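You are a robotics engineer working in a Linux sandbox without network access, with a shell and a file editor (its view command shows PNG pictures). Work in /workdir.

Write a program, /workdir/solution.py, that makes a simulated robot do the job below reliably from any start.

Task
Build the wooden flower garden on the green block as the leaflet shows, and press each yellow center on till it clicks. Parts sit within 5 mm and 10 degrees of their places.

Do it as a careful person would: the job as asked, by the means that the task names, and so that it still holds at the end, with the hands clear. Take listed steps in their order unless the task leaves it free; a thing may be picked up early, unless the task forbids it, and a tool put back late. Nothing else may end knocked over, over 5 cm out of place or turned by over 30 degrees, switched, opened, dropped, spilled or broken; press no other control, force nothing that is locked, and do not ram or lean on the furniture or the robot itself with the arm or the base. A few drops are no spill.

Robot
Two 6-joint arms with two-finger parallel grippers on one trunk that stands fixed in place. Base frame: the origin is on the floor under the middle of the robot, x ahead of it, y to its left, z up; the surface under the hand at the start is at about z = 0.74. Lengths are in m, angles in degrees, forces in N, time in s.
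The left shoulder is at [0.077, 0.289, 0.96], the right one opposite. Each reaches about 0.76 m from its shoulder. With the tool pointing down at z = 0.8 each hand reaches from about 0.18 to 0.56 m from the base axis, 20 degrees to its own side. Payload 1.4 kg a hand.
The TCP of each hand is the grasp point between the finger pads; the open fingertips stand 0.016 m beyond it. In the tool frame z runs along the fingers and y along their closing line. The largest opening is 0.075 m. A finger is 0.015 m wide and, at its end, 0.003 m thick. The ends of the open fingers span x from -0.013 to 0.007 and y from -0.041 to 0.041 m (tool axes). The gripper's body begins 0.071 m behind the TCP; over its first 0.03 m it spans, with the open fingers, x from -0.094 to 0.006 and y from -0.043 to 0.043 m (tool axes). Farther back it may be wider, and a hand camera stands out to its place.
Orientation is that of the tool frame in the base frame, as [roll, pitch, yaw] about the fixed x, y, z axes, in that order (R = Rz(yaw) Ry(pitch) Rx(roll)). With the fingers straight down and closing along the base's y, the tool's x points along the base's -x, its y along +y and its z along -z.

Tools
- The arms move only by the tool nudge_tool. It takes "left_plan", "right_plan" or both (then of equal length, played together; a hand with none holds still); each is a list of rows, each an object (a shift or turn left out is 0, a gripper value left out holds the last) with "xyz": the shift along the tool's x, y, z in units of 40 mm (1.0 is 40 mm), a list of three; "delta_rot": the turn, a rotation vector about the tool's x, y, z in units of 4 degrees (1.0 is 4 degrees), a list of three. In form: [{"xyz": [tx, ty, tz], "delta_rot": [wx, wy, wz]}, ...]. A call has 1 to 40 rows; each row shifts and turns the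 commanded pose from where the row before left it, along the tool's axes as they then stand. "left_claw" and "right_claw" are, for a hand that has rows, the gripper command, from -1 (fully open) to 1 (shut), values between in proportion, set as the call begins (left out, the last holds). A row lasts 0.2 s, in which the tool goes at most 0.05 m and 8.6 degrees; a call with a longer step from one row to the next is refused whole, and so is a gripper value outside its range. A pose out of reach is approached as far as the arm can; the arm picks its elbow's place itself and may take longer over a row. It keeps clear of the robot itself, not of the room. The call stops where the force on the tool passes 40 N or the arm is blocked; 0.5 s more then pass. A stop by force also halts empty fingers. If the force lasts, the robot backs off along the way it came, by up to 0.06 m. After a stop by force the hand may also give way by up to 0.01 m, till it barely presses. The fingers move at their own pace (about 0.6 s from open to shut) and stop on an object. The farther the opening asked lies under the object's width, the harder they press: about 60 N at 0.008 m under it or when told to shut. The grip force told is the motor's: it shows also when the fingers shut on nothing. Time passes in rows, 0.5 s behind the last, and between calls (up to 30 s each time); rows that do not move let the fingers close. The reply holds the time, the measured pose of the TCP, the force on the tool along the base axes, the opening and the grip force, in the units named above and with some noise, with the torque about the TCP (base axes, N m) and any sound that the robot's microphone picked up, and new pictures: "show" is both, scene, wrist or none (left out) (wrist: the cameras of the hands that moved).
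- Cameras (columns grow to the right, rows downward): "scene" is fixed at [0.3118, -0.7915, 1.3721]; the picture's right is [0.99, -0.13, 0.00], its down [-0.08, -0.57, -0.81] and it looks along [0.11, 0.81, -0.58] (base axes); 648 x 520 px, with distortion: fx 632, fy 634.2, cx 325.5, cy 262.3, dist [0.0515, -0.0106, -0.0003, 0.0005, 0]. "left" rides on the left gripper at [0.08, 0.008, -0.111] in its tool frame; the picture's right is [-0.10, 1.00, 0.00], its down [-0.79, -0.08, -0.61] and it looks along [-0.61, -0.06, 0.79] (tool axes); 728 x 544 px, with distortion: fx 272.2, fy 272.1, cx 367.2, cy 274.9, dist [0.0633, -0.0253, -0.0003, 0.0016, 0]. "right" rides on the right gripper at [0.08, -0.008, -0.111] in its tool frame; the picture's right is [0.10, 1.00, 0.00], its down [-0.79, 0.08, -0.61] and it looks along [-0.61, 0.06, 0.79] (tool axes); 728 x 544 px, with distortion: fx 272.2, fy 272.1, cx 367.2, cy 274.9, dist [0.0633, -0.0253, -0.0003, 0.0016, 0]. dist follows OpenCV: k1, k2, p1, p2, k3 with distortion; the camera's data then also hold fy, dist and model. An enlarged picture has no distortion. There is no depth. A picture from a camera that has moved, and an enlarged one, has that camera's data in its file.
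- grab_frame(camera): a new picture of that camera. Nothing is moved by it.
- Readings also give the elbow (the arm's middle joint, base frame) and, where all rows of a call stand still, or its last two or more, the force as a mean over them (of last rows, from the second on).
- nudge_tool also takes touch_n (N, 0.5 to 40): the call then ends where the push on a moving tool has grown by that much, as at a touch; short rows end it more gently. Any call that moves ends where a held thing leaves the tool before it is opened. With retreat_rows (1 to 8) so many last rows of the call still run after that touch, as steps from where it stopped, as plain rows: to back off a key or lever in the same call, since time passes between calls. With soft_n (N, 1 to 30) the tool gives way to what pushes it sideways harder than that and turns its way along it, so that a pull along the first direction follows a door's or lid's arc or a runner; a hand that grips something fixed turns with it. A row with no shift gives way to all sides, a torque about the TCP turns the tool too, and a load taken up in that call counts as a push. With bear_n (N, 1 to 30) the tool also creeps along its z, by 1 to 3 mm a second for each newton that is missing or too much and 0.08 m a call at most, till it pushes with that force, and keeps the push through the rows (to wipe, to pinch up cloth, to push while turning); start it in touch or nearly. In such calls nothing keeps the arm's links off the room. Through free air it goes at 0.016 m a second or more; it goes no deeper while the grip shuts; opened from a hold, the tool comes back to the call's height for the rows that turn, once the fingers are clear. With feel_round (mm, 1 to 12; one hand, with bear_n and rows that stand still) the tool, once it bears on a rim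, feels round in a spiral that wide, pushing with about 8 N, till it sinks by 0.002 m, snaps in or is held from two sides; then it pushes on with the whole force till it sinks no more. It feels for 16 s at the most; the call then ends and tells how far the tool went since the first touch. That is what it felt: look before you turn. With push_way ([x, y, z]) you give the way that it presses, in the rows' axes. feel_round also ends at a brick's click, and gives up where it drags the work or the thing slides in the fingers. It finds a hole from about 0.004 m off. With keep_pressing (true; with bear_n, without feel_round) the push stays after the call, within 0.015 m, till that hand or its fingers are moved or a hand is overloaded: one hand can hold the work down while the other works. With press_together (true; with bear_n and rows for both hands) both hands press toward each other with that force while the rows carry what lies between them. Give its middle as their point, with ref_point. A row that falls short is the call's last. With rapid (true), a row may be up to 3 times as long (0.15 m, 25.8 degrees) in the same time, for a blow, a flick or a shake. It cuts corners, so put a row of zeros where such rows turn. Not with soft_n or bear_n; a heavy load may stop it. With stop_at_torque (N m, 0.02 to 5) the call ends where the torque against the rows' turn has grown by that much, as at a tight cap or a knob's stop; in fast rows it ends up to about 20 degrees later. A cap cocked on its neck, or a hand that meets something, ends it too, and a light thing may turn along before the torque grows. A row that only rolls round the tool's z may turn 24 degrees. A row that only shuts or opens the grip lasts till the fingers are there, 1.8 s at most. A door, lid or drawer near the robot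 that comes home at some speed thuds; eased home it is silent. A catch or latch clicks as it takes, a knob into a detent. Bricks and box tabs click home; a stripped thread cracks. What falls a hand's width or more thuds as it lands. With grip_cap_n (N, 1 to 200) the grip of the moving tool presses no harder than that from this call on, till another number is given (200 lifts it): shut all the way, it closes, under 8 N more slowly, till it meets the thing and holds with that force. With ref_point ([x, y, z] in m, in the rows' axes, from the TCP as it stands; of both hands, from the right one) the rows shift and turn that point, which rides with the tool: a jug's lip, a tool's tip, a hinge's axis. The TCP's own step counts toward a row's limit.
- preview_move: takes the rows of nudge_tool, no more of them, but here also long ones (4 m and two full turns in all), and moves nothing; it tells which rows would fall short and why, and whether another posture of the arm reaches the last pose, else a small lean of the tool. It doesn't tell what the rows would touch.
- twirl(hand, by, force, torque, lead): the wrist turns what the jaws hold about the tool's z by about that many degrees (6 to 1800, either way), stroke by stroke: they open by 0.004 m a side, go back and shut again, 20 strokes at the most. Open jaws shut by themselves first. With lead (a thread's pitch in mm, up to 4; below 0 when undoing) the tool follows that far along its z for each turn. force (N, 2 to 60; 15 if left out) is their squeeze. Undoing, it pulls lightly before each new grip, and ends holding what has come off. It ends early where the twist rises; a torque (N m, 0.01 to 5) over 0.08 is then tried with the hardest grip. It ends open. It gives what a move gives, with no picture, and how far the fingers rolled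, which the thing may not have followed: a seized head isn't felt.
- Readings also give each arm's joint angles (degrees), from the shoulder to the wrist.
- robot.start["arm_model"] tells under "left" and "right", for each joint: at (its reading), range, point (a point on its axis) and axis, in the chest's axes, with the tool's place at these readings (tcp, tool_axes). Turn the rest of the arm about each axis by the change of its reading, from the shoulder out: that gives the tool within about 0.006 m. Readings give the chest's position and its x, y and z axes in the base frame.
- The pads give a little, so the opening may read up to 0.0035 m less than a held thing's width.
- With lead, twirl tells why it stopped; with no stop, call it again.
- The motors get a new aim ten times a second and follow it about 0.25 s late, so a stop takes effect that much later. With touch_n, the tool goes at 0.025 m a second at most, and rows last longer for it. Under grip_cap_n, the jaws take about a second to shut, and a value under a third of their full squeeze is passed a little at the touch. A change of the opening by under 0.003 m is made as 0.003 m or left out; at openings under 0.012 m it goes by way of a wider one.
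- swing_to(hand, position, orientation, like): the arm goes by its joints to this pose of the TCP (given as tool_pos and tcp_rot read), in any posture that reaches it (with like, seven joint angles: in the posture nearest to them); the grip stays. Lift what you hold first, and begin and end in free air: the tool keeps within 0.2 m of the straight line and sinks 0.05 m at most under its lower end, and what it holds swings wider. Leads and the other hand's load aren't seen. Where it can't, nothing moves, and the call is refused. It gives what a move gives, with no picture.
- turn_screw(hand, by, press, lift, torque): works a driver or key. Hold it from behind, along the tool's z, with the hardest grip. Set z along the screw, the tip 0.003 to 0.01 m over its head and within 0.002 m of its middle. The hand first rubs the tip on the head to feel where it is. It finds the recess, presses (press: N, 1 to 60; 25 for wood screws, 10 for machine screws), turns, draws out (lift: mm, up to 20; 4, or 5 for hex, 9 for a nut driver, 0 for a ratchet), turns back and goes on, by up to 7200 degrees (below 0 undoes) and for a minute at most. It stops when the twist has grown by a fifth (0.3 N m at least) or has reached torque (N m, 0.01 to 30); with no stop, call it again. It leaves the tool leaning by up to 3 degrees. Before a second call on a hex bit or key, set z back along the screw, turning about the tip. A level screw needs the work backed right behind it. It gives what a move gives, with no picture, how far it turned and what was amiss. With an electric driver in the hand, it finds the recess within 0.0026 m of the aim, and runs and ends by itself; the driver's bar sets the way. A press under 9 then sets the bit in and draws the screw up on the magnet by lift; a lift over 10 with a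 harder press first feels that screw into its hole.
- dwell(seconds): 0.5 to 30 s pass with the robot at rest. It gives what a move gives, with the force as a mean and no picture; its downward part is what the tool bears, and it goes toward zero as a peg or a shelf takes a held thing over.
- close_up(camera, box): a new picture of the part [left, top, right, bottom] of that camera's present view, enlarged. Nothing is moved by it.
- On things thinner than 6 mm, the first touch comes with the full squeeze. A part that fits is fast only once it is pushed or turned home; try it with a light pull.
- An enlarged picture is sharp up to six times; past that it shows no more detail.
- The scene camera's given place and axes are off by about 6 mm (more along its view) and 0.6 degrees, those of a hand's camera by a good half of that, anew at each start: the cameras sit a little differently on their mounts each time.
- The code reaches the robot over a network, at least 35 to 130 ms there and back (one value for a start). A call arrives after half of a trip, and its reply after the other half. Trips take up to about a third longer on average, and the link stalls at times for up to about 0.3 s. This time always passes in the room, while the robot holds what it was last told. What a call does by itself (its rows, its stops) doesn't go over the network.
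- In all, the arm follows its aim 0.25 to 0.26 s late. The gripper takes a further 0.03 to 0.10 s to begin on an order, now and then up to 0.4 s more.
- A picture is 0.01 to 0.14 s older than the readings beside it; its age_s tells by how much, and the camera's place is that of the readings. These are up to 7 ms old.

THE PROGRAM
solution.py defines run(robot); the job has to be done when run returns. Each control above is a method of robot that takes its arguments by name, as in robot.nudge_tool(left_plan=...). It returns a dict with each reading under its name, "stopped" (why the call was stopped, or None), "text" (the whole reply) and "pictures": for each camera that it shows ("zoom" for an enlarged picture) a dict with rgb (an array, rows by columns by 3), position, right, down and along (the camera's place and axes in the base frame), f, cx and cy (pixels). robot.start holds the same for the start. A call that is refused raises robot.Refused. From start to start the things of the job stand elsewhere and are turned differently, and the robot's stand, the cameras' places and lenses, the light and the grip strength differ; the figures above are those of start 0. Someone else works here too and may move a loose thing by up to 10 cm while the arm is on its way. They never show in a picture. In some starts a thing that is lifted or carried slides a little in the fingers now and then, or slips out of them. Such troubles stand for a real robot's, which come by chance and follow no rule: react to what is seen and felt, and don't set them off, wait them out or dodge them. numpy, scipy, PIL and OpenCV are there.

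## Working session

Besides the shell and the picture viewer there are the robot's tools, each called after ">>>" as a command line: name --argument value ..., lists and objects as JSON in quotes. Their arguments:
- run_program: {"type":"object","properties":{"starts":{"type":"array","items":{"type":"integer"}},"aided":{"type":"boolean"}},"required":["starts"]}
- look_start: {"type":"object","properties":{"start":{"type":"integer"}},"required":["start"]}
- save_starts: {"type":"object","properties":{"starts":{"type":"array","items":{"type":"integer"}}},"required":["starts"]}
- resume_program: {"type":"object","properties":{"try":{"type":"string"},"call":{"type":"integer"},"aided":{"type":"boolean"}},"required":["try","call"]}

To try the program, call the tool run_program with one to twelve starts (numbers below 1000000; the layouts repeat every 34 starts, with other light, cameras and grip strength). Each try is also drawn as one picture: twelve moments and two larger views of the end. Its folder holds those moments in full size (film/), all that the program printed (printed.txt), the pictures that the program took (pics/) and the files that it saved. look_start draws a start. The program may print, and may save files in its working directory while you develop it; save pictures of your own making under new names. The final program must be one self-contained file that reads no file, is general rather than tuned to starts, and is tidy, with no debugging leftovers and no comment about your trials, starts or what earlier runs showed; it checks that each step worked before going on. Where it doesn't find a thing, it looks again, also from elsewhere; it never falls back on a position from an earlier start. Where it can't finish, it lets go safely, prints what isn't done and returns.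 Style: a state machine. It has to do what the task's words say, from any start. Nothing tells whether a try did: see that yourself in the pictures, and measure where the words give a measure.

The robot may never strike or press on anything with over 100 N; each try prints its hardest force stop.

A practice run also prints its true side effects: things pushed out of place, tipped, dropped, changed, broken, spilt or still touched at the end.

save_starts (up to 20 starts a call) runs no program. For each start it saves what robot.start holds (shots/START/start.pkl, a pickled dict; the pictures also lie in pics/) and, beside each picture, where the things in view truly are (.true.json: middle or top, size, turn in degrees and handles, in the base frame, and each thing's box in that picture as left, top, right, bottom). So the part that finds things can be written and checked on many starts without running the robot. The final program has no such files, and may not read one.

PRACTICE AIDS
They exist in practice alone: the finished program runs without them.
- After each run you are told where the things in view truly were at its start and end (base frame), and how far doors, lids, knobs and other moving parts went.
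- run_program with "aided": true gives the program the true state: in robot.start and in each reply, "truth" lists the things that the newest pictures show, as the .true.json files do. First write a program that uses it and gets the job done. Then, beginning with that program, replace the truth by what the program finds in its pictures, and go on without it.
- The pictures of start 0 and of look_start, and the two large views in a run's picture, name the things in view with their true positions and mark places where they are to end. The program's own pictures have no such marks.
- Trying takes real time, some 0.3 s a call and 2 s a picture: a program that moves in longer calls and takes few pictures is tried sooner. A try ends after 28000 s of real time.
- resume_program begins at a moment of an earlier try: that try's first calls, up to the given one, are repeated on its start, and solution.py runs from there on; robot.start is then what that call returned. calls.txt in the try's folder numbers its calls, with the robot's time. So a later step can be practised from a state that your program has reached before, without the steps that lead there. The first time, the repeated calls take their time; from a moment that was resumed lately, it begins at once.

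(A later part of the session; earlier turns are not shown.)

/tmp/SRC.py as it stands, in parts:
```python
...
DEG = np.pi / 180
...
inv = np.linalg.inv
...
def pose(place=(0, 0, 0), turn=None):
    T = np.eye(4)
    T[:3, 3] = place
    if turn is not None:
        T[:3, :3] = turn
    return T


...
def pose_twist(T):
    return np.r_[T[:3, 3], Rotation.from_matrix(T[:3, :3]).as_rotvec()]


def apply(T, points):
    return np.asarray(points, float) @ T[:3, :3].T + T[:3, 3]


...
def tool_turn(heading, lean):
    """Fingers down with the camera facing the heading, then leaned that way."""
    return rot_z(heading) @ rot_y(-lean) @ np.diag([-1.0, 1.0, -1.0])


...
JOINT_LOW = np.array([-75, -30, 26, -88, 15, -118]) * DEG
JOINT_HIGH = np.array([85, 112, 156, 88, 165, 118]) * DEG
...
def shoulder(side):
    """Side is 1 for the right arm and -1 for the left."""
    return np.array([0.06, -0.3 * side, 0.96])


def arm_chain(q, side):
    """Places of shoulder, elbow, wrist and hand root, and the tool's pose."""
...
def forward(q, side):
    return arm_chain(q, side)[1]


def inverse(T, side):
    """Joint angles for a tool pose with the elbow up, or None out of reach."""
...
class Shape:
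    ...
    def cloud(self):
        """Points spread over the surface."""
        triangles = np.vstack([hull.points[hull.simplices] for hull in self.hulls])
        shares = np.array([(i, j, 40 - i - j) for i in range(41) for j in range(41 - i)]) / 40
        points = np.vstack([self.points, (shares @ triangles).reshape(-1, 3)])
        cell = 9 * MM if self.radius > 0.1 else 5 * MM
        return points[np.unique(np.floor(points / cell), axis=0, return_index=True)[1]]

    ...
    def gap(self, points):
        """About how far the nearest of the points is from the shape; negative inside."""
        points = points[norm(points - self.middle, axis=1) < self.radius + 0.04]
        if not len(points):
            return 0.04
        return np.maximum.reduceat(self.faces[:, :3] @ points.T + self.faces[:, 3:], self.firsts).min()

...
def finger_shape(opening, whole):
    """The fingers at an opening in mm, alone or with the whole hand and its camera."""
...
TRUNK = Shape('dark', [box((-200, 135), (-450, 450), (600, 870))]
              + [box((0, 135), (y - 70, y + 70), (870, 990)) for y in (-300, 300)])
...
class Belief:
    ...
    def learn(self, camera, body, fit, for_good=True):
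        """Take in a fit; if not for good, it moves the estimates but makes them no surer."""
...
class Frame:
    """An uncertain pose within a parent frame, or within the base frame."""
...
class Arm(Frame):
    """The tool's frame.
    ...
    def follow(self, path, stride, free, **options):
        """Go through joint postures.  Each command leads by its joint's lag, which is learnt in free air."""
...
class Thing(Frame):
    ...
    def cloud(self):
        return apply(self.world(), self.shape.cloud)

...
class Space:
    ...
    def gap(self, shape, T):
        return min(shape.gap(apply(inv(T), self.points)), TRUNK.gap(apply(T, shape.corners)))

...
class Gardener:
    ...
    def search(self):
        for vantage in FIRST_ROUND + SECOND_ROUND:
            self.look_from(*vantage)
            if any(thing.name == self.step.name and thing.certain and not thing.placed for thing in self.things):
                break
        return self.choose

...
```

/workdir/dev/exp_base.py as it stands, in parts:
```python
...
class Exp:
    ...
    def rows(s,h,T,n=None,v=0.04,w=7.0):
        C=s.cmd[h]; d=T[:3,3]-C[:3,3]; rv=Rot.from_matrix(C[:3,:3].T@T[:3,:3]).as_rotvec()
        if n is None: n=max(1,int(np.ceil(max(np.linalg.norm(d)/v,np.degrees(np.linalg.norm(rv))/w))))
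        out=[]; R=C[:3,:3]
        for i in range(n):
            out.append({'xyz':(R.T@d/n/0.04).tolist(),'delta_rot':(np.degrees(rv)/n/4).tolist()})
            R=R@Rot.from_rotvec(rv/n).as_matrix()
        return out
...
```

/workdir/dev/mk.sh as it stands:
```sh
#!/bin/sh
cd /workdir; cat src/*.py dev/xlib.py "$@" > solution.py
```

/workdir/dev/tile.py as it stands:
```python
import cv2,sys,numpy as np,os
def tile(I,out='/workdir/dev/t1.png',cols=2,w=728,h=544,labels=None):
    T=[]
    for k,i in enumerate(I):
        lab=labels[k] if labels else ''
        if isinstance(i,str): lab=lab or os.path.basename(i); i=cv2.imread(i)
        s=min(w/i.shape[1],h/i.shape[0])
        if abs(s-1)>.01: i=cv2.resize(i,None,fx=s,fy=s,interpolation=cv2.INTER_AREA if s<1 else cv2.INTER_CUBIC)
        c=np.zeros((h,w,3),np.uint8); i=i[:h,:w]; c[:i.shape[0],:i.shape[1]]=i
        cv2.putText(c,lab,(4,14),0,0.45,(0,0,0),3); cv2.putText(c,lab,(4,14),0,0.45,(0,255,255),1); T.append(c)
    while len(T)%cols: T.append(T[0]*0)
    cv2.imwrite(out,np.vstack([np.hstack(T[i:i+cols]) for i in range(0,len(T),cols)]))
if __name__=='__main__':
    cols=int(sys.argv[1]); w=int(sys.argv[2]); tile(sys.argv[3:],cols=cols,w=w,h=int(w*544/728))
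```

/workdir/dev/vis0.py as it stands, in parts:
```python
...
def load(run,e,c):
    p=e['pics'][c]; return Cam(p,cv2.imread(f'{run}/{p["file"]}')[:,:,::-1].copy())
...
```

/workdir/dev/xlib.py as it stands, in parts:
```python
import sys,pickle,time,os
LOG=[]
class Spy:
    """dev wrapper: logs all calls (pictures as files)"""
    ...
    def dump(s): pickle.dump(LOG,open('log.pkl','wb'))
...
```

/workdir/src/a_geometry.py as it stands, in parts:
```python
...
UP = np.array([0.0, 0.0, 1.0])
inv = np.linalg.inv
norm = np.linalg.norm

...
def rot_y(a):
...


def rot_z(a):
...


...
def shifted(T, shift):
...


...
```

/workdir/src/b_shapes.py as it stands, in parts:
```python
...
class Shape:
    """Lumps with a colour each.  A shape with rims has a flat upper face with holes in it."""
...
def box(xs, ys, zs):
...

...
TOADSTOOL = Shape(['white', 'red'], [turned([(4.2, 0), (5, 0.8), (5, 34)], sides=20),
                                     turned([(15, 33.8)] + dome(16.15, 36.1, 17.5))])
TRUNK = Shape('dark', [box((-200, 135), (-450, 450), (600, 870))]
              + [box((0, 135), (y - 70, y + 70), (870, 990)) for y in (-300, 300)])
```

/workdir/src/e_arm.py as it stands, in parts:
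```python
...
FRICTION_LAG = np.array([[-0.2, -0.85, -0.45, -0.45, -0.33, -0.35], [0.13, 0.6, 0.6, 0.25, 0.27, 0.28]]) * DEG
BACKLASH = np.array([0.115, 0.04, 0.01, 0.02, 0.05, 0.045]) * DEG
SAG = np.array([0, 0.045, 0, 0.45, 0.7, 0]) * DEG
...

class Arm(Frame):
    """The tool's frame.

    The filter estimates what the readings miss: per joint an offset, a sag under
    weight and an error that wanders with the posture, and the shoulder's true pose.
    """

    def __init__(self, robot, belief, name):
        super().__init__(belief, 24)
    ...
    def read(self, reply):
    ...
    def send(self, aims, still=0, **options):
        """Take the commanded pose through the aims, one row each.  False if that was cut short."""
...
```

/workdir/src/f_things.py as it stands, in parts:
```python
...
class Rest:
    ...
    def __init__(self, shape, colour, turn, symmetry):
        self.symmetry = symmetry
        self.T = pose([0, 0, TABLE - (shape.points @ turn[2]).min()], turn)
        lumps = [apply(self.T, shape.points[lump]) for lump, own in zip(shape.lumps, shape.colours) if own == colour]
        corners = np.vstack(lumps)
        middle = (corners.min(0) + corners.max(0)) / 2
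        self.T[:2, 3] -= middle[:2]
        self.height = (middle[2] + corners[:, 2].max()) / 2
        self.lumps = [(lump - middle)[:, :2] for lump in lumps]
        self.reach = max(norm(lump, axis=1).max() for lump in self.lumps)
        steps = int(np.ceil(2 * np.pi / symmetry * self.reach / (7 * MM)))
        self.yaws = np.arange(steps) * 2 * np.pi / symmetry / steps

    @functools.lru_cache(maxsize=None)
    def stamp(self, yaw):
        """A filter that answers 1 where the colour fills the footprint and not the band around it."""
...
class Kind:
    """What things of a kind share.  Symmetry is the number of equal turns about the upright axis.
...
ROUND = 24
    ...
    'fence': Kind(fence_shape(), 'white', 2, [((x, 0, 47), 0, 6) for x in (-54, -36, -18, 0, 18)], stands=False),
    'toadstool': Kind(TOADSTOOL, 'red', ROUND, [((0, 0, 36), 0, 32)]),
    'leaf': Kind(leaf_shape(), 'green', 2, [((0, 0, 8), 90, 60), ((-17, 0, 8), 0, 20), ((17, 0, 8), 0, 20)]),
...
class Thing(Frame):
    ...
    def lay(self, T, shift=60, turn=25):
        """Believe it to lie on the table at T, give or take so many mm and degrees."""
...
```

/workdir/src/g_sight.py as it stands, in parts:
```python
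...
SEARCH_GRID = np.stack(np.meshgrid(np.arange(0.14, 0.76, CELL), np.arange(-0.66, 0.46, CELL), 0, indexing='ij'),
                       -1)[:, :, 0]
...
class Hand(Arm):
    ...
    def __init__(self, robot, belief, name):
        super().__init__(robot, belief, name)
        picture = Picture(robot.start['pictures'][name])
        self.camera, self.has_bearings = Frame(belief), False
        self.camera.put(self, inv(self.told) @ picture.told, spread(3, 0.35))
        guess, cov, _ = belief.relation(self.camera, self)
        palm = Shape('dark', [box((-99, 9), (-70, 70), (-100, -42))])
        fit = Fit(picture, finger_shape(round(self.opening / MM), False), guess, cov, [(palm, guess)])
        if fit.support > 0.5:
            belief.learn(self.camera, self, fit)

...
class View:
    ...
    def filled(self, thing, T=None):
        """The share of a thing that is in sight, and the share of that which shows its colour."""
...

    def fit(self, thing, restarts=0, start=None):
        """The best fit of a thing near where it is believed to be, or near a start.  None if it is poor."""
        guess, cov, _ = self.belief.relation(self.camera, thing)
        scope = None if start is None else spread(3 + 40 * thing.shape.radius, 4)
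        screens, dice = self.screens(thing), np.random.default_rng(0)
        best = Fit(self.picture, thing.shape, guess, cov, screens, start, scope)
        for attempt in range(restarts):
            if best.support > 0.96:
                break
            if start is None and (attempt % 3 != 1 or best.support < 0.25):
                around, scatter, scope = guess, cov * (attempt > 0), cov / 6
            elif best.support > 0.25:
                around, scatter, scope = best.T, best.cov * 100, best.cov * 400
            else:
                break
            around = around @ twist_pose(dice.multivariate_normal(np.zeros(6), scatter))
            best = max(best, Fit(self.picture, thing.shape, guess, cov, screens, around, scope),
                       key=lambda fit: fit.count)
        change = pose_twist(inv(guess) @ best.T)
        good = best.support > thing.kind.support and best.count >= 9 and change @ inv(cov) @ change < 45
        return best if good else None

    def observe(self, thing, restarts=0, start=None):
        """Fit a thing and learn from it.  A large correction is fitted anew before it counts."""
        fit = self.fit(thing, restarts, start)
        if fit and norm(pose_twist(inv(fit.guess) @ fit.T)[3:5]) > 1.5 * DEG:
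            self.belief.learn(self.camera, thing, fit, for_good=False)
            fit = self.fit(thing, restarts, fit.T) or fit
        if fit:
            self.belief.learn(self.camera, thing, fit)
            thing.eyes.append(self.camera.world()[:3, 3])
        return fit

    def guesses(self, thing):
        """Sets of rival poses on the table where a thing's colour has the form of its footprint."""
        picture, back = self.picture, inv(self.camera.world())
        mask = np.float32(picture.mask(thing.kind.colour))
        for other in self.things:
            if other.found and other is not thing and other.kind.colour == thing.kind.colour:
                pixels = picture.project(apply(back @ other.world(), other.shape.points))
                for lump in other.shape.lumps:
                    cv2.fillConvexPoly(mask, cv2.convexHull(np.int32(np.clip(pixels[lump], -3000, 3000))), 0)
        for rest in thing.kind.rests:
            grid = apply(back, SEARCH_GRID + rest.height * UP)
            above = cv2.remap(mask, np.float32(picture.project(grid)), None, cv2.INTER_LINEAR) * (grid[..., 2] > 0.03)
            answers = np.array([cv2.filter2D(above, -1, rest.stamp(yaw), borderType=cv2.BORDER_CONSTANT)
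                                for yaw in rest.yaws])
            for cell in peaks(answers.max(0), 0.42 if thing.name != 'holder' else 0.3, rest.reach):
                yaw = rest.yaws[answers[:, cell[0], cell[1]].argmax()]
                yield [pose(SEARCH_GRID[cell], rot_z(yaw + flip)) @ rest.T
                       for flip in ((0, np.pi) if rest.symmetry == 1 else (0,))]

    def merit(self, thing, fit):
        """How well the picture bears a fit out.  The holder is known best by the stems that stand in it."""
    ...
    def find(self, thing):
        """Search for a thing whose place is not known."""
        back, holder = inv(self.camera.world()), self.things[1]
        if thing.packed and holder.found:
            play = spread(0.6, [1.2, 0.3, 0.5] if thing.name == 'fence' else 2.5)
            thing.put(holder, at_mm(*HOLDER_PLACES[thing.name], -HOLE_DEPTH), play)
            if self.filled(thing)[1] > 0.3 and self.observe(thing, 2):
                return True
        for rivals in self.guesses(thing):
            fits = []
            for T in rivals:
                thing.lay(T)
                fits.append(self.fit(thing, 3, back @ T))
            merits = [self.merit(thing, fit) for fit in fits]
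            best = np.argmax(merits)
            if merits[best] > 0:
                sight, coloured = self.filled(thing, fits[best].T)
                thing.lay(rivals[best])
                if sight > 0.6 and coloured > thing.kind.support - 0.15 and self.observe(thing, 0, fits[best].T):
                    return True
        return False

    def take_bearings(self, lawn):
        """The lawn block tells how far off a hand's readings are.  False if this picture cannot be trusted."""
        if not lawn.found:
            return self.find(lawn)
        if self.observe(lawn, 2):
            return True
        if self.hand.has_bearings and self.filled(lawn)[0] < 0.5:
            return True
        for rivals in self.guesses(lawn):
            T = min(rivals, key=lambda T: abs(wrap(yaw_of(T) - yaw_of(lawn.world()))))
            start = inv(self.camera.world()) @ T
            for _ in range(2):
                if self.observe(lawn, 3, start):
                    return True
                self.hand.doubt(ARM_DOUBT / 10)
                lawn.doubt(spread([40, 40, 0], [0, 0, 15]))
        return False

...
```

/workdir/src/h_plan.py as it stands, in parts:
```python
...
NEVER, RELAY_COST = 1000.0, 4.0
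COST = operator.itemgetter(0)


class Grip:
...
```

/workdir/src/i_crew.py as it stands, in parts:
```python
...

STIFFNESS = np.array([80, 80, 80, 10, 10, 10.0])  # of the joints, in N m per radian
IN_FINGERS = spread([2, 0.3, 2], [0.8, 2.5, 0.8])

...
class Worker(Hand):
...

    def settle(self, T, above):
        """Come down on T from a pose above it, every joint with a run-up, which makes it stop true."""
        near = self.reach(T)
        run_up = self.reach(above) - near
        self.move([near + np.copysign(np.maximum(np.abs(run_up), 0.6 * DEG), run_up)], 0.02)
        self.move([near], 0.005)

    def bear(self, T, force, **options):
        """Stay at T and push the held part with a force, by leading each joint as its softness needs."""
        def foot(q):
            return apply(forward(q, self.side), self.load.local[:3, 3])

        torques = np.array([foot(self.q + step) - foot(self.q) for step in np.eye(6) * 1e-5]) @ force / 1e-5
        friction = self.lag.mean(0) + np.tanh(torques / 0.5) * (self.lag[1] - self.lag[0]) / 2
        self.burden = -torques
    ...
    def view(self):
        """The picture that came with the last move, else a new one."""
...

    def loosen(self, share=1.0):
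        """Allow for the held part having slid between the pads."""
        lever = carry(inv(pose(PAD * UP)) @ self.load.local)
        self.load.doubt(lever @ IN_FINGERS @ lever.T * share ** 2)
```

View /workdir/start0/pics/000_scene.png

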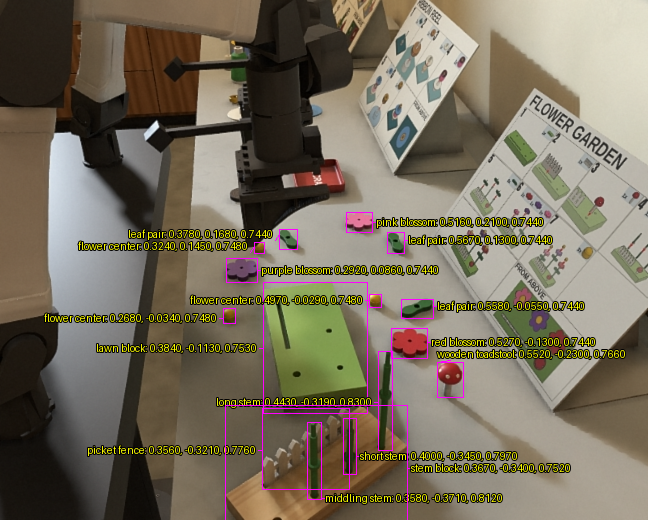

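```bash
cd /workdir; export OMP_NUM_THREADS=1; cat dev/devlib.py; cat dev/e5.py dev/e6.py | head -50; python3 - <<'E'
import pickle
L=pickle.load(open('runs/015_start2/log.pkl','rb'))
n=0
for i,e in enumerate(L):
    if 'out of reach' in e.get('text',''):
        print(i,e['left_tool_pos'],e['left_tcp_rot'],e['left_joint angles'],e['left_elbow'],e['right_tool_pos'],[l for l in e['text'].split('\n') if 'reach' in l]); n+=1
        if n>2: break
E
grep -n -A14 '^PRESS' runs/015_start2/trace.txt | cut -c1-150 | head -50
```

```text
import sys,pickle,json,glob,os,time; sys.path.insert(0,'/workdir/dev')
_src=''.join(open(f).read() for f in sorted(glob.glob('/workdir/src/*.py')))
open('/tmp/SRC.py','w').write(_src)
exec(compile(_src,'/tmp/SRC.py','exec'),globals())
from tile import tile
from scipy.optimize import least_squares
np.set_printoptions(precision=2,suppress=True,linewidth=170,sign=' ',floatmode='fixed')
def pic(run,e,c=None):
    p=dict(e['pics'][c] if c else next(iter(e['pics'].values()))); p['rgb']=cv2.imread(f'{run}/{p["file"]}')[:,:,::-1]; return Picture(p)
def vec(T): x=pose_twist(T); return np.r_[x[:3]/MM,x[3:]/DEG]
def sig(c): s=np.sqrt(np.diag(c)); return np.r_[s[:3]/MM,s[3:]/DEG]
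def rp(e,h='right'): return pose(e[h+'_tool_pos'],Rotation.from_euler('xyz',e[h+'_tcp_rot'],degrees=True).as_matrix())
def draw(P,items=(),fits=(),scale=1,crop=None):
    im=np.uint8(P.rgb[:,:,::-1]).copy()
    if scale!=1: im=cv2.resize(im,None,fx=scale,fy=scale,interpolation=cv2.INTER_CUBIC)
    S=lambda p:tuple(np.int32(np.round(((np.asarray(p)+.5)*scale-.5)*16)).tolist())
    for sh,T in items:
        for p in Outline(P,sh,T).pixels: cv2.circle(im,S(p),6,(255,255,0),-1,16,4)
    for f in fits:
        if f.expected<6: continue
        o=f.outline
        for p,n,d in zip(o.pixels,o.normals,f.offsets):
            if np.isfinite(d): cv2.line(im,S(p),S(p+n*d*5),(0,0,255) if abs(d)>3*f.grain else (255,255,0),1,16,4)
            else: cv2.circle(im,S(p),14,(255,0,255),-1,16,4)
    if crop is not None: l,t,r,b=[max(0,int(v*scale)) for v in crop]; im=im[t:b,l:r]
    return im
def run(robot):
    B=Belief(); A={h:Arm(robot,B,h) for h in('right','left')}
    rng=np.random.default_rng(1); out=[]
    for h,o in(('right','left'),('left','right')):
        A[o].follow([inverse(pose([.24,-.36*A[o].side,1.05],tool_turn(0,10*DEG)),A[o].side)])
        a=A[h]; a.follow([inverse(pose([.36,-.15*a.side,.98],tool_turn(0.3*a.side,15*DEG)),a.side)])
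        k=0
        while k<(260 if h=='right' else 60):
            p=np.array([rng.uniform(.13,.42),a.side*rng.uniform(-.4,.3),rng.uniform(.755,1.05)])
            d=p-shoulder(a.side); T=pose(p,tool_turn(np.arctan2(d[1],d[0])+rng.uniform(-110,110)*DEG,rng.uniform(-20,45)*DEG)); q=inverse(T,a.side)
            if q is None or (q<JOINT_LOW+.03).any() or (q>JOINT_HIGH-.03).any() or q[2]<.4: continue
            if q[0]<45*DEG and p[0]>.25 and rng.random()<.8: continue
            k+=1; rows=[]; at=a.aim; q0=inverse(at,a.side)
            for s in np.linspace(0,1,9)[1:]:
                n=forward(q0+(q-q0)*s,a.side); st=pose_twist(inv(at)@n); at=n
                rows.append({'xyz':(st[:3]/.04).tolist(),'delta_rot':(st[3:]/(4*DEG)).tolist()})
            r=robot.preview_move(**{h+'_plan':rows}); out.append((a.side,q,q0,r['text']))
    pickle.dump(out,open('probe.pkl','wb'))
VANT={'right':[(.30,-.14,1.02,0,12),(.30,-.40,1.04,0,12),(.36,-.24,1.04,-35,20),(.40,-.05,1.02,15,22),(.40,-.20,1.03,0,24)],
      'left':[(.30,.14,1.02,0,12),(.38,.05,1.02,-15,22),(.38,.24,1.02,0,20)]}
def run(robot):
    R=Spy(robot)
    try:
        B=Belief(); A={h:Arm(R,B,h) for h in('right','left')}
        park=lambda a:a.follow([inverse(pose([.24,-.38*a.side,1.06],tool_turn(0,10*DEG)),a.side)])
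        def up(a): a.follow([inverse(shifted(a.told,[-.02,0,1.03-a.told[2,3]]),a.side)])
        up(A['right']); up(A['left']); park(A['left'])
        for h,a in A.items():
            for x,y,z,hd,ln in VANT[h]:
                R.tag='view'; a.follow([inverse(pose([x,y,z],tool_turn(hd*DEG,ln*DEG)),a.side)],show='wrist')
            R.tag=''; park(a)
    finally: R.dump()
402 [0.2716, -0.1982, 0.8681] [-177.2, 38.9, -175.6] [74.1, 59.2, 0.0, 44.1, 64.2, 127.2, 73.3] [0.1279, 0.063, 1.095] [0.2564, -0.3808, 1.038] ["left hand out of reach, approached as far as the arm can: row 3 (row 3: the arm would meet the robot's body; short by 0.003 m and 1.0 degrees)"]
406 [0.2726, -0.2006, 0.8685] [-176.7, 39.0, -175.3] [74.1, 59.6, 0.0, 43.4, 64.1, 127.3, 73.3] [0.1279, 0.0621, 1.094] [0.2563, -0.3808, 1.038] ["left hand out of reach, approached as far as the arm can: row 1 (row 1: the arm would meet the robot's body; short by 0.006 m and 1.0 degrees)"]
407 [0.2721, -0.2006, 0.8682] [-176.8, 39.0, -175.4] [74.1, 59.6, 0.0, 43.4, 64.2, 127.3, 73.3] [0.1279, 0.0621, 1.094] [0.2563, -0.3808, 1.038] ["left hand out of reach, approached as far as the arm can: row 1 (row 1: the arm would meet the robot's body; short by 0.004 m and 1.0 degrees)"]
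768:PRESS @399 t652
769-    @400 t654 off [2.7 3.3 0.2] F [0.6 1.7 3.7] op 17.0 sq 57  
770-    @401 t656 off [2.7 0.8 -2.6] F [0.4 -1.0 7.7] op 17.0 sq 57  
771-    @402 t657 off [3.9 0.6 -2.5] F [0.3 -0.9 9.1] op 17.0 sq 57 STOP 
772-    @403 t658 off [3.0 2.1 -2.8] F [-0.3 2.3 7.7] op 17.0 sq 57  
773-    @404 t660 off [3.0 2.1 -2.8] F [-0.6 2.3 7.7] op 17.0 sq 57  
774-    @405 t660 off [3.0 2.1 -2.8] F [0.1 2.6 9.1] op 17.0 sq 57  
775-BACK_OUT @405 t660
776-    @406 t661 off [1.8 1.4 -3.4] F [-0.2 -1.2 9.0] op 17.0 sq 58 STOP 
777-RECOVER @406 t661 the hand ran into something
778-    @407 t662 off [2.0 1.4 -3.7] F [-0.1 0.5 8.7] op 17.0 sq 57 STOP 
779-RECOVER @407 t662 the hand ran into something
780-    @408 t663 off [2.0 1.4 -3.7] F [0.6 1.1 9.5] op 17.0 sq 57 STOP 
781-RECOVER @408 t663 the hand ran into something
782-    @409 t664 off [2.0 1.4 -3.7] F [0.2 0.2 10.1] op 17.0 sq 57 STOP 
```

```bash
cd /workdir; ls runs/*/probe.pkl; python3 - <<'E'
import pickle,glob,numpy as np
P=pickle.load(open(glob.glob('runs/*/probe.pkl')[0],'rb'))
import collections
print(len(P))
k=0
for s,q,q0,t in P:
    if 'body' in t and k<3: print(s,np.degrees(q).round(),t[:600]); k+=1
print([t for *_,t in P if 'short' not in t][0][:300])
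E
python3 -c "
import pickle;s=pickle.load(open('shots/2/start.pkl','rb'));print(s.keys())"
```

```text
runs/009_start0/probe.pkl
320
1 [ 68.   9. 134.  35. 103.  79.] right hand would fall short: row 7, 8 (row 7: the arm would meet the robot's body; short by 0.004 m and 0.0 degrees; no clear posture reaches the last pose from here)
1 [ 62.   1. 141.  36.  85. -68.] right hand would fall short: row 7, 8 (row 7: the arm would meet the robot's body; short by 0.01 m and 5.0 degrees; no clear posture reaches the last pose from here)
1 [ 59.  38. 105.  30. 113.  71.] right hand would fall short: row 8 (row 8: the arm would meet the robot's body; short by 0.03 m and 3.0 degrees; no clear posture reaches the last pose from here; it does with the tool turned by [-7.0, 13.0, -4.0] degrees about the base axes)
every row is in reach
dict_keys(['stopped', 'text', 'time', 'left_tool_pos', 'left_tcp_rot', 'left_ft_force', 'left_moment', 'left_opening', 'left_finger_force', 'left_joint angles', 'left_elbow', 'right_tool_pos', 'right_tcp_rot', 'right_ft_force', 'right_moment', 'right_opening', 'right_finger_force', 'right_joint angles', 'right_elbow', 'chest position', 'chest axes', 'pictures', 'arm_model'])
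```

```bash
cd /workdir; cat > dev/e8.py <<'E'
def run(robot):
    B=Belief(); A={h:Arm(robot,B,h) for h in('right','left')}
    rng=np.random.default_rng(int(robot.start['left_tool_pos'][0]*1e5)); out=[]
    for h,o in(('left','right'),):
        A[o].follow([inverse(pose([.26,-.38*A[o].side,1.04],tool_turn(0,15*DEG)),A[o].side)],.04,True)
        a=A[h]; a.follow([inverse(pose([.36,-.15*a.side,.98],tool_turn(0.3*a.side,15*DEG)),a.side)],.04,True)
        k=0
        while k<600:
            p=np.array([rng.uniform(.15,.45),a.side*rng.uniform(-.4,.35),rng.uniform(.755,1.05)])
            d=p-shoulder(a.side); T=pose(p,tool_turn(np.arctan2(d[1],d[0])+rng.uniform(-130,130)*DEG,rng.uniform(-55,60)*DEG)); q=inverse(T,a.side)
            if q is None or (q<JOINT_LOW).any() or (q>JOINT_HIGH).any(): continue
            g=TRUNK.gap(apply(T,finger_shape(40,True).corners))
            if g<-.01 or (q[0]<55*DEG and g>.035 and rng.random()<.9): continue
            k+=1; rows=[]; at=a.aim; q0=inverse(at,a.side)
            for s in np.linspace(0,1,9)[1:]:
                n=forward(q0+(q-q0)*s,a.side); st=pose_twist(inv(at)@n); at=n
                rows.append({'xyz':(st[:3]/.04).tolist(),'delta_rot':(st[3:]/(4*DEG)).tolist()})
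            r=robot.preview_move(**{h+'_plan':rows}); out.append((a.side,q,q0,r['text']))
    pickle.dump(out,open('probe.pkl','wb'))
E
sh dev/mk.sh dev/e8.py
```

```text
(no output)
```

>>> run_program --starts '[2,0]' --aided true

```text
start 2: the program ran to its end; ended at 34 s after 602 calls; force stops 0; side effects: none; picture: runs/017_start2/film.png
truly, at the start (base frame, m): lawn block middle [0.339, -0.107, 0.753], turned 78.0 degrees; short stem middle [0.349, -0.348, 0.797], turned 167.0 degrees; leaf pair middle [0.272, 0.177, 0.744], turned -33.0 degrees; pink blossom middle [0.333, 0.095, 0.744], turned 175.0 degrees; long stem middle [0.398, -0.359, 0.83], turned 167.0 degrees; leaf pair middle [0.469, 0.035, 0.744], turned -5.0 degrees; purple blossom middle [0.508, 0.139, 0.744], turned -9.0 degrees; middling stem middle [0.3, -0.337, 0.812], turned 167.0 degrees; leaf pair middle [0.572, -0.25, 0.744], turned -111.0 degrees; red blossom middle [0.477, -0.125, 0.744], turned 140.0 degrees; picket fence middle [0.334, -0.3, 0.776], turned 167.0 degrees; wooden toadstool middle [0.475, -0.267, 0.766], turned -6.0 degrees; flower center middle [0.393, 0.047, 0.748], turned 43.0 degrees; flower center middle [0.272, 0.261, 0.748], turned -152.0 degrees; flower center middle [0.496, -0.029, 0.748], turned 4.0 degrees; stem block middle [0.329, -0.321, 0.752], turned 167.0 degrees
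truly, at the end (base frame, m): lawn block middle [0.339, -0.107, 0.753], turned 78.0 degrees; short stem middle [0.349, -0.348, 0.797], turned 167.0 degrees; leaf pair middle [0.272, 0.177, 0.744], turned -33.0 degrees; pink blossom middle [0.333, 0.095, 0.744], turned 175.0 degrees; long stem middle [0.398, -0.359, 0.83], turned 167.0 degrees; leaf pair middle [0.469, 0.035, 0.744], turned -5.0 degrees; purple blossom middle [0.508, 0.139, 0.744], turned -9.0 degrees; middling stem middle [0.3, -0.337, 0.812], turned 167.0 degrees; leaf pair middle [0.572, -0.25, 0.744], turned -111.0 degrees; red blossom middle [0.477, -0.125, 0.744], turned 140.0 degrees; picket fence middle [0.334, -0.3, 0.776], turned 167.0 degrees; wooden toadstool middle [0.475, -0.267, 0.766], turned -6.0 degrees; flower center middle [0.393, 0.047, 0.748], turned 43.0 degrees; flower center middle [0.272, 0.261, 0.748], turned -152.0 degrees; flower center middle [0.496, -0.029, 0.748], turned 4.0 degrees; stem block middle [0.329, -0.321, 0.752], turned 167.0 degrees

start 0: the program ran to its end; ended at 37 s after 602 calls; force stops 0; side effects: none; picture: runs/017_start0/film.png
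truly, at the start (base frame, m): lawn block middle [0.384, -0.113, 0.753], turned -87.0 degrees; short stem middle [0.4, -0.345, 0.797], turned -149.0 degrees; leaf pair middle [0.567, 0.13, 0.744], turned 92.0 degrees; pink blossom middle [0.516, 0.21, 0.744], turned -164.0 degrees; long stem middle [0.443, -0.319, 0.83], turned -149.0 degrees; leaf pair middle [0.378, 0.168, 0.744], turned 109.0 degrees; purple blossom middle [0.292, 0.086, 0.744], turned -86.0 degrees; middling stem middle [0.358, -0.371, 0.812], turned -149.0 degrees; leaf pair middle [0.558, -0.055, 0.744], turned 23.0 degrees; red blossom middle [0.527, -0.13, 0.744], turned 14.0 degrees; picket fence middle [0.356, -0.321, 0.776], turned -149.0 degrees; wooden toadstool middle [0.552, -0.23, 0.766], turned -2.0 degrees; flower center middle [0.268, -0.034, 0.748], turned 86.0 degrees; flower center middle [0.497, -0.029, 0.748], turned 60.0 degrees; flower center middle [0.324, 0.145, 0.748], turned 16.0 degrees; stem block middle [0.367, -0.34, 0.752], turned -149.0 degrees
truly, at the end (base frame, m): lawn block middle [0.384, -0.113, 0.753], turned -87.0 degrees; short stem middle [0.4, -0.345, 0.797], turned -149.0 degrees; leaf pair middle [0.567, 0.13, 0.744], turned 92.0 degrees; pink blossom middle [0.516, 0.21, 0.744], turned -164.0 degrees; long stem middle [0.443, -0.319, 0.83], turned -149.0 degrees; leaf pair middle [0.378, 0.168, 0.744], turned 109.0 degrees; purple blossom middle [0.292, 0.086, 0.744], turned -86.0 degrees; middling stem middle [0.358, -0.371, 0.812], turned -149.0 degrees; leaf pair middle [0.558, -0.055, 0.744], turned 23.0 degrees; red blossom middle [0.527, -0.13, 0.744], turned 14.0 degrees; picket fence middle [0.356, -0.321, 0.776], turned -149.0 degrees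; wooden toadstool middle [0.552, -0.23, 0.766], turned -2.0 degrees; flower center middle [0.268, -0.034, 0.748], turned 86.0 degrees; flower center middle [0.497, -0.029, 0.748], turned 60.0 degrees; flower center middle [0.324, 0.145, 0.748], turned 16.0 degrees; stem block middle [0.367, -0.34, 0.752], turned -149.0 degrees
```

```bash
cd /workdir; export OMP_NUM_THREADS=1; cat > dev/pb.py <<'E'
from devlib import *
import re
D=[]
for f in glob.glob('runs/017*/probe.pkl'):
    for s,q,q0,t in pickle.load(open(f,'rb')):
        m=re.search(r'short: row ([\d, ]+)',t); bad=bool(m) and '8' in m[1]
        J,T=arm_chain(q,s)
        D.append((bad,q,J,T,TRUNK.gap(apply(T,finger_shape(75,True).corners)),t,s))
print(len(D),sum(d[0] for d in D))
if __name__=='__main__':
    g=np.array([d[4] for d in D]); bad=np.array([d[0] for d in D]); q1=np.array([d[1][0] for d in D])/DEG
    for lo,hi in((-.01,0),(0,.01),(.01,.02),(.02,.03),(.03,.039),(.039,1)):
        print(lo,hi,[ '%d/%d'%(bad[m].sum(),m.sum()) for a,b in((-90,55),(55,65),(65,70),(70,75),(75,80),(80,90)) for m in[(g>=lo)&(g<hi)&(q1>=a)&(q1<b)]])
    # where the hand is clear of the trunk
    for a,b in((55,65),(65,70),(70,73),(73,76),(76,80),(80,90)):
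        row=[]
        for c,d in((-30,0),(0,15),(15,30),(30,45),(45,60),(60,75),(75,112)):
            m=np.array([x[4]>.025 and a<=x[1][0]/DEG<b and c<=x[1][1]/DEG<d for x in D]); row.append('%2d/%2d'%(bad[m].sum(),m.sum()))
        print(a,b,row)
E
python3 dev/pb.py
```

```text
1200 211
-0.01 0 ['33/52', '12/19', '12/15', '10/14', '1/4', '0/3']
0 0.01 ['29/74', '9/25', '6/12', '10/20', '1/11', '1/5']
0.01 0.02 ['18/69', '7/13', '7/14', '6/20', '0/5', '0/7']
0.02 0.03 ['4/54', '2/21', '2/14', '0/16', '0/7', '0/6']
0.03 0.039 ['0/23', '0/33', '0/15', '0/10', '0/2', '0/3']
0.039 1 ['0/174', '0/237', '0/66', '0/44', '0/26', '0/17']
55 65 [' 0/27', ' 0/31', ' 0/60', ' 0/85', ' 1/56', ' 0/24', ' 0/ 3']
65 70 [' 0/15', ' 0/13', ' 0/15', ' 0/25', ' 0/16', ' 0/ 3', ' 0/ 2']
70 73 [' 0/ 7', ' 0/13', ' 0/14', ' 0/ 8', ' 0/ 9', ' 0/ 1', ' 0/ 0']
73 76 [' 0/ 1', ' 0/ 6', ' 0/ 3', ' 0/ 5', ' 0/ 3', ' 0/ 0', ' 0/ 0']
76 80 [' 0/ 3', ' 0/ 6', ' 0/ 9', ' 0/ 4', ' 0/ 2', ' 0/ 0', ' 0/ 0']
80 90 [' 0/ 8', ' 0/ 4', ' 0/ 5', ' 0/ 4', ' 0/ 0', ' 0/ 0', ' 0/ 0']
```

```bash
cd /workdir; export OMP_NUM_THREADS=1; cat > dev/pb2.py <<'E'
from pb import *
sh=finger_shape(75,True)
P=np.array([apply(d[3],sh.cloud) for d in D])*1000; bad=np.array([d[0] for d in D])
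Pc=np.array([apply(d[3],sh.corners) for d in D])*1000
def gaps(p,P):
    xf,zt,xc,yw,zc=p
    x,y,z=P[...,0],np.abs(P[...,1]),P[...,2]
    g1=np.maximum(x-xf,z-zt); g2=np.maximum(np.maximum(x-xc,np.abs(y-300)-yw),z-zc)
    return np.minimum(g1,g2).min(1)
best=[]
for xf in range(135,175,5):
  for zt in range(870,920,10):
    for xc in (100,120,140,160):
      for yw in (50,70,90):
        g=gaps((xf,zt,xc,yw,1000),Pc)
        best.append((((g>0)&bad).sum()*4+((g<=0)&~bad).sum(),((g>0)&bad).sum(),((g<=0)&~bad).sum(),xf,zt,xc,yw))
for b in sorted(best)[:6]: print(b)
for b in sorted(x for x in best if x[1]<=1)[:4]: print(b)
T=pose([0.2716,-0.1982,0.8681],Rotation.from_euler('xyz',[-177.2,38.9,-175.6],degrees=True).as_matrix())
print(TRUNK.gap(apply(T,sh.corners)), gaps(sorted(best)[0][3:]+(1000,),apply(T,sh.corners)[None]*1000))
g=gaps(sorted(best)[0][3:]+(1000,),Pc)
for d,x,p in zip(D,g,Pc):
    if d[0] and x>0: print('%.0f'%x,d[1]/DEG,p[p[:,0].argmin()],d[3][:3,3])
E
python3 dev/pb2.py
```

```text
1200 211
(np.int64(110), np.int64(2), np.int64(102), 165, 870, 120, 70)
(np.int64(113), np.int64(4), np.int64(97), 165, 870, 120, 50)
(np.int64(117), np.int64(9), np.int64(81), 160, 870, 120, 70)
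(np.int64(118), np.int64(11), np.int64(74), 160, 870, 120, 50)
(np.int64(120), np.int64(2), np.int64(112), 165, 870, 140, 50)
(np.int64(121), np.int64(2), np.int64(113), 165, 870, 120, 90)
(np.int64(134), np.int64(0), np.int64(134), 165, 880, 120, 50)
(np.int64(135), np.int64(1), np.int64(131), 165, 870, 140, 70)
(np.int64(139), np.int64(0), np.int64(139), 165, 880, 120, 70)
(np.int64(148), np.int64(0), np.int64(148), 165, 880, 120, 90)
0.0004526634335874635 [ 0.48]
5 [  62.59   36.12  138.29   -3.41  142.12 -101.34] [  71.92   51.71  874.52] [ 0.33  0.12  0.80]
6 [  0.83  -3.00 136.76  68.60  87.78   5.38] [   87.60   307.49  1022.19] [ 0.15  0.29  0.89]
```

```bash
cd /workdir; export OMP_NUM_THREADS=1; cat > dev/pb3.py <<'E'
from pb import *
sh=finger_shape(75,True)
P=np.array([apply(d[3],sh.cloud) for d in D])*1000; bad=np.array([d[0] for d in D])
F=P[~bad].reshape(-1,3)
ys=np.arange(-400,401,50); print('z\\y ',' '.join('%4d'%y for y in ys))
for z in range(1000,720,-20):
    print('%4d'%z,' '.join('%4.0f'%(F[m,0].min()) if m.any() else '   .' for y in ys for m in [(np.abs(F[:,1]-y)<25)&(np.abs(F[:,2]-z)<10)]))
# which hand part is the most inside, for bad ones
import collections
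c=collections.Counter(); 
for d,p in zip(D,P):
    g=np.maximum(p[:,0]-135,p[:,2]-870); k=g.argmin(); h=sh.cloud[k]*1000
    part='cam' if h[0]>60 else 'plate' if h[0]<-60 and h[2]>-102 else 'body' if h[2]<-100 else 'finger'
    if g[k]<35: c[part,int(g[k]//8*8),d[0]]+=1
for part in('cam','plate','body','finger'): print(part,[(g,'%d/%d'%(c[part,g,True],c[part,g,True]+c[part,g,False])) for g in range(-16,33,8)])
E
python3 dev/pb3.py
```

```text
1200 211
z\y  -400 -350 -300 -250 -200 -150 -100  -50    0   50  100  150  200  250  300  350  400
1000    .  150  123   65   51   32   27  -13  -25    9    0   10   36   84   99  110  107
 980    .  153  127   75   59   10    7   11   -4   10   -4   14   49   92  138  116   93
 960    .  156  127   97   40   -6   -8   19   12    8  -16    2   51   92  129  121   91
 940    .  220  129   89   20    9    5    8   27   15   -5   13   46   93  133  111   88
 920    .  227  134  100   28    6   10   23   36   39   10   29   51  104  130  112   95
 900    .  267  144  120   48   18   21   21   46   50   51   54   84  104  138  112  112
 880    .  214  155  124   59   37   33   37  104   63   45   51   84   94  137  129  127
 860    .  205  162  130   66   71  118  110  116   70   68   51  103  103  144  145  148
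 840    .  231  167  172  161  148  140  135  134  153  136  151  165  155  154  172  148
 820    .  254  171  173  164  165  154  140  157  159  142  150  175  180  179  172  150
 800    .  251  176  178  169  173  155  159  164  166  165  152  163  167  192  176  178
 780    .  251  176  172  164  158  142  143  160  158  168  154  158  168  194  168  171
 760    .  176  182  160  149  156  149  149  165  149  168  148  146  152  188  159  223
 740    .  248  181  166  157  150  175  205  174  158  178  178  151  157  198  192  300
cam [(-16, '5/8'), (-8, '9/19'), (0, '4/27'), (8, '2/19'), (16, '0/22'), (24, '0/24'), (32, '0/11')]
plate [(-16, '5/5'), (-8, '10/12'), (0, '12/18'), (8, '7/14'), (16, '4/16'), (24, '0/9'), (32, '0/6')]
body [(-16, '3/6'), (-8, '4/7'), (0, '1/4'), (8, '0/2'), (16, '0/1'), (24, '0/2'), (32, '0/2')]
finger [(-16, '15/15'), (-8, '26/30'), (0, '33/41'), (8, '24/42'), (16, '12/42'), (24, '7/37'), (32, '0/16')]
```

```bash
cd /workdir; grep -E 'fence|^SIGHT|^ENTER|=off|^GRIP|^BACK' runs/015_start5/trace.txt | sed -n '6,48p' | cut -c1-130; grep -A6 '^ENTER' runs/015_start5/trace.txt | head -16 | cut -c1-100
```

```text
SIGHT @18 t58
    #19 fit fence f636 sup 0.80 n337 d[-0.2 -0.5 2.6 0.1 -0.9 0.3] s[0.20 0.05 1.03 0.07 0.32 0.04]
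    #18 fit fence f272 sup 0.70 n136 d[-0.0 -0.1 0.2 -0.0 -0.0 0.0] s[0.21 0.09 0.98 0.11 0.33 0.09]
    #25 fit fence f628 sup 0.90 n375 d[-0.1 -0.0 1.1 -0.0 -0.5 0.1] s[0.15 0.04 0.73 0.05 0.22 0.03]
ENTER @35 t80
    =off [0.2 -0.6 18.7] tilt 0.2
BACK_OUT @38 t84
SIGHT @40 t87
    #41 fit fence f624 sup 0.86 n348 d[0.8 -0.0 -2.3 -0.1 -0.3 0.1] s[0.14 0.05 0.82 0.06 0.38 0.04]
    #40 fit fence f272 sup 0.66 n126 d[0.0 0.0 -0.0 -0.0 0.0 -0.0] s[0.16 0.09 0.73 0.10 0.35 0.09]
    #45 fit fence f630 sup 0.94 n390 d[-0.1 0.0 0.7 -0.0 -0.2 0.0] s[0.13 0.04 0.62 0.05 0.27 0.03]
ENTER @47 t95
    =off [0.1 -0.4 20.3] tilt 0.2
BACK_OUT @50 t99
SIGHT @52 t102
    #53 fit fence f628 sup 0.84 n345 d[0.2 -0.0 -0.9 0.0 0.2 -0.1] s[0.16 0.05 0.87 0.06 0.38 0.04]
    #52 fit fence f272 sup 0.65 n124 d[0.0 0.0 -0.0 -0.0 0.0 -0.0] s[0.18 0.09 0.79 0.11 0.38 0.09]
    #59 fit fence f632 sup 0.93 n386 d[-0.1 0.1 0.9 0.0 -0.2 0.0] s[0.13 0.04 0.66 0.05 0.22 0.03]
ENTER @61 t113
    =off [-0.3 -0.0 21.3] tilt 0.2
BACK_OUT @62 t114
SIGHT @64 t117
    #65 fit fence f630 sup 0.83 n344 d[0.2 -0.0 -1.1 -0.0 0.1 -0.0] s[0.15 0.05 0.84 0.06 0.38 0.04]
    #64 fit fence f272 sup 0.62 n119 d[0.0 0.1 -0.0 -0.0 0.0 -0.0] s[0.18 0.09 0.79 0.11 0.37 0.09]
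    #71 fit fence f630 sup 0.92 n381 d[-0.1 0.0 1.0 0.0 -0.2 0.0] s[0.14 0.04 0.68 0.05 0.22 0.03]
ENTER @81 t139
    =off [-0.2 -0.8 19.7] tilt 0.2
BACK_OUT @84 t143
SIGHT @86 t146
    #87 fit fence f630 sup 0.84 n344 d[0.4 -0.0 -1.2 -0.0 0.0 -0.0] s[0.15 0.05 0.81 0.06 0.35 0.04]
    #86 fit fence f272 sup 0.57 n109 d[0.0 0.1 -0.1 -0.0 0.0 0.0] s[0.18 0.10 0.77 0.11 0.35 0.10]
    #93 fit fence f632 sup 0.93 n386 d[-0.1 0.0 1.1 -0.0 -0.3 0.0] s[0.13 0.04 0.65 0.05 0.20 0.03]
ENTER @105 t171
    =off [0.7 -0.9 17.2] tilt 0.2
BACK_OUT @108 t175
SIGHT @110 t178
    #111 fit fence f630 sup 0.83 n338 d[0.5 -0.0 -1.0 0.0 -0.4 -0.0] s[0.15 0.05 0.87 0.06 0.41 0.04]
    #110 fit fence f272 sup 0.59 n113 d[0.0 0.0 -0.0 -0.0 0.0 -0.0] s[0.18 0.10 0.85 0.11 0.39 0.10]
    #117 fit fence f632 sup 0.93 n379 d[-0.0 0.0 1.4 -0.0 -0.5 0.0] s[0.13 0.04 0.70 0.05 0.21 0.03]
ENTER @117 t186
    =off [-0.1 -0.3 19.6] tilt 0.2
BACK_OUT @120 t191
SIGHT @122 t194
ENTER @35 t80
    =off [0.2 -0.6 18.7] tilt 0.2
    @36 t81 off [0.4 -0.5 10.8] F [-0.5 -0.9 -0.3] op 5.0 sq 54  
    @37 t82 off [0.6 -0.4 5.1] F [0.5 0.1 2.2] op 5.0 sq 54  
    @38 t84 off [0.8 -0.7 4.9] F [-1.4 -1.5 5.7] op 5.0 sq 54  
BACK_OUT @38 t84
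CARRY @39 t86
--
ENTER @47 t95
    =off [0.1 -0.4 20.3] tilt 0.2
    @48 t96 off [0.1 -0.5 12.6] F [0.5 0.0 0.3] op 5.0 sq 54  
    @49 t98 off [0.5 -0.4 6.1] F [1.2 0.8 1.1] op 5.0 sq 54  
    @50 t99 off [0.8 -0.5 4.1] F [0.6 -0.4 5.2] op 5.0 sq 54  
BACK_OUT @50 t99
CARRY @51 t101
--
```

```bash
cd /workdir; python3 - <<'E'
import re
def sub(f,a,b,n=1):
    s=open(f).read(); assert s.count(a)>=1,(f,a); open(f,'w').write(s.replace(a,b) if n==0 else s.replace(a,b,n))
sub('src/b_shapes.py',"""TRUNK = Shape('dark', [box((-200, 135), (-450, 450), (600, 870))]
              + [box((0, 135), (y - 70, y + 70), (870, 990)) for y in (-300, 300)])""",
"""TRUNK = Shape('dark', [box((-200, 152), (-450, 450), (600, 878))]
              + [box((0, 135), (y - 70, y + 70), (870, 995)) for y in (-300, 300)])""")
# things
sub('src/f_things.py',"""Kind(TOADSTOOL, 'red', ROUND, [((0, 0, 36), 0, 32)]),""","""Kind(TOADSTOOL, 'red', ROUND, [((0, 0, 36), 0, 32)], [rot_y(72.5 * DEG)]),""")
# arm
sub('src/e_arm.py',"""class Arm(Frame):""",'''def push_torques(q, side, point, force):
    """The joint torques that make a point of the tool frame push with a force."""
    places = np.array([apply(forward(q + step, side), point) for step in np.vstack([np.zeros(6), np.eye(6) * 1e-5])])
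    return (places[1:] - places[0]) @ force / 1e-5


class Arm(Frame):''')
sub('src/e_arm.py',"""BACKLASH =""","""STIFFNESS = np.array([80, 80, 80, 10, 10, 10.0])  # of the joints, in N m per radian
BACKLASH =""")
sub('src/i_crew.py',"""STIFFNESS = np.array([80, 80, 80, 10, 10, 10.0])  # of the joints, in N m per radian
""","")
sub('src/i_crew.py',"""        def foot(q):
            return apply(forward(q, self.side), self.load.local[:3, 3])

        torques = np.array([foot(self.q + step) - foot(self.q) for step in np.eye(6) * 1e-5]) @ force / 1e-5
""","""        torques = push_torques(self.q, self.side, self.load.local[:3, 3], force)
""")
sub('src/i_crew.py',"""    def loosen(self, share=1.0):""",'''    def see_load(self, view, share=1.0):
        """Fit the held part.  It is taken to have slid only if that explains the picture clearly better."""
        self.loosen(0.1)
        still, cov = view.fit(self.load, 3), self.belief.cov.copy()
        self.loosen(share)
        slid = view.fit(self.load, 15)
        if still and not (slid and slid.count > 1.1 * still.count + 2):
            self.belief.cov = cov
            return view.accept(self.load, still)
        return view.accept(self.load, slid)

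    def loosen(self, share=1.0):''')
sub('src/i_crew.py',"""    def settle(self, T, above):""",'''    def withdraw(self):
        """Rise in one plain row, which also works after a stop and close to the trunk."""
        for ahead in (0, 0.02):
            if self.send([shifted(self.aim, [ahead, 0, 0.035])], 1):
                break
        self.burden = np.zeros(6)

    def settle(self, T, above):''')
sub('src/g_sight.py',"""        self.camera, self.has_bearings = Frame(belief), False
""","""        self.camera, self.has_bearings = Frame(belief), False
        self.mishaps = []  # tool poses at which something went wrong
""")
sub('src/g_sight.py',"""    def fit(self, thing, restarts=0, start=None):""","""    def fit(self, thing, restarts=0, start=None, least=None):""")
sub('src/g_sight.py',"""best.support > thing.kind.support and""","""best.support > (least or thing.kind.support) and""")
sub('src/g_sight.py',"""        \"\"\"Fit a thing and learn from it.  A large correction is fitted anew before it counts.\"\"\"
        fit = self.fit(thing, restarts, start)
        if fit and norm(pose_twist(inv(fit.guess) @ fit.T)[3:5]) > 1.5 * DEG:
            self.belief.learn(self.camera, thing, fit, for_good=False)
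            fit = self.fit(thing, restarts, fit.T) or fit
""","""        return self.accept(thing, self.fit(thing, restarts, start))

    def accept(self, thing, fit):
        \"\"\"Learn from a fit, if there is one.  A large correction is fitted anew before it counts.\"\"\"
        if fit and norm(pose_twist(inv(fit.guess) @ fit.T)[3:5]) > 1.5 * DEG:
            self.belief.learn(self.camera, thing, fit, for_good=False)
            fit = self.fit(thing, 6, fit.T) or fit
""")
sub('src/g_sight.py',"""                yaw = rest.yaws[answers[:, cell[0], cell[1]].argmax()]
                yield [pose(SEARCH_GRID[cell], rot_z(yaw + flip)) @ rest.T
                       for flip in ((0, np.pi) if rest.symmetry == 1 else (0,))]
""","""                yaw = rest.yaws[answers[:, cell[0], cell[1]].argmax()]
                yield [pose(SEARCH_GRID[cell], rot_z(yaw + turn)) @ rest.T for turn in rest.rival_turns]
""")
sub('src/f_things.py',"""        self.yaws = np.arange(steps) * 2 * np.pi / symmetry / steps
""","""        self.yaws = np.arange(steps) * 2 * np.pi / symmetry / steps
        rivals = 1 if symmetry > 1 else 2 if self.reach > 0.04 else 10  # a footprint leaves these turns open
        self.rival_turns = np.arange(rivals) * 2 * np.pi / rivals
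""")
s=open('src/g_sight.py').read()
a=s.index("        for rivals in self.guesses(thing):\n            fits = []"); b=s.index("    def take_bearings")
s=s[:a]+"""        finds = []
        for T in itertools.chain.from_iterable(self.guesses(thing)):
            thing.lay(T)
            fit = self.fit(thing, 3, back @ T)
            if self.merit(thing, fit) > 0:
                sight, coloured = self.filled(thing, fit.T)
                if sight > 0.6 and coloured > thing.kind.support - 0.15:
                    finds.append((-self.merit(thing, fit), T, fit.T))
        for _, T, start in sorted(finds, key=COST):
            thing.lay(T)
            if self.observe(thing, 0, start):
                return True
        return False

"""+s[b:]
open('src/g_sight.py','w').write(s)
sub('src/h_plan.py',"COST = operator.itemgetter(0)\n","")
sub('src/a_geometry.py',"inv = np.linalg.inv\n","COST = operator.itemgetter(0)\ninv = np.linalg.inv\n")
E
grep -n "def find" -A8 src/g_sight.py | head -12
```

```text
133:    def find(self, thing):
134-        """Search for a thing whose place is not known."""
135-        back, holder = inv(self.camera.world()), self.things[1]
136-        if thing.packed and holder.found:
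137-            play = spread(0.6, [1.2, 0.3, 0.5] if thing.name == 'fence' else 2.5)
138-            thing.put(holder, at_mm(*HOLDER_PLACES[thing.name], -HOLE_DEPTH), play)
139-            if self.filled(thing)[1] > 0.3 and self.observe(thing, 2):
140-                return True
141-        finds = []
```

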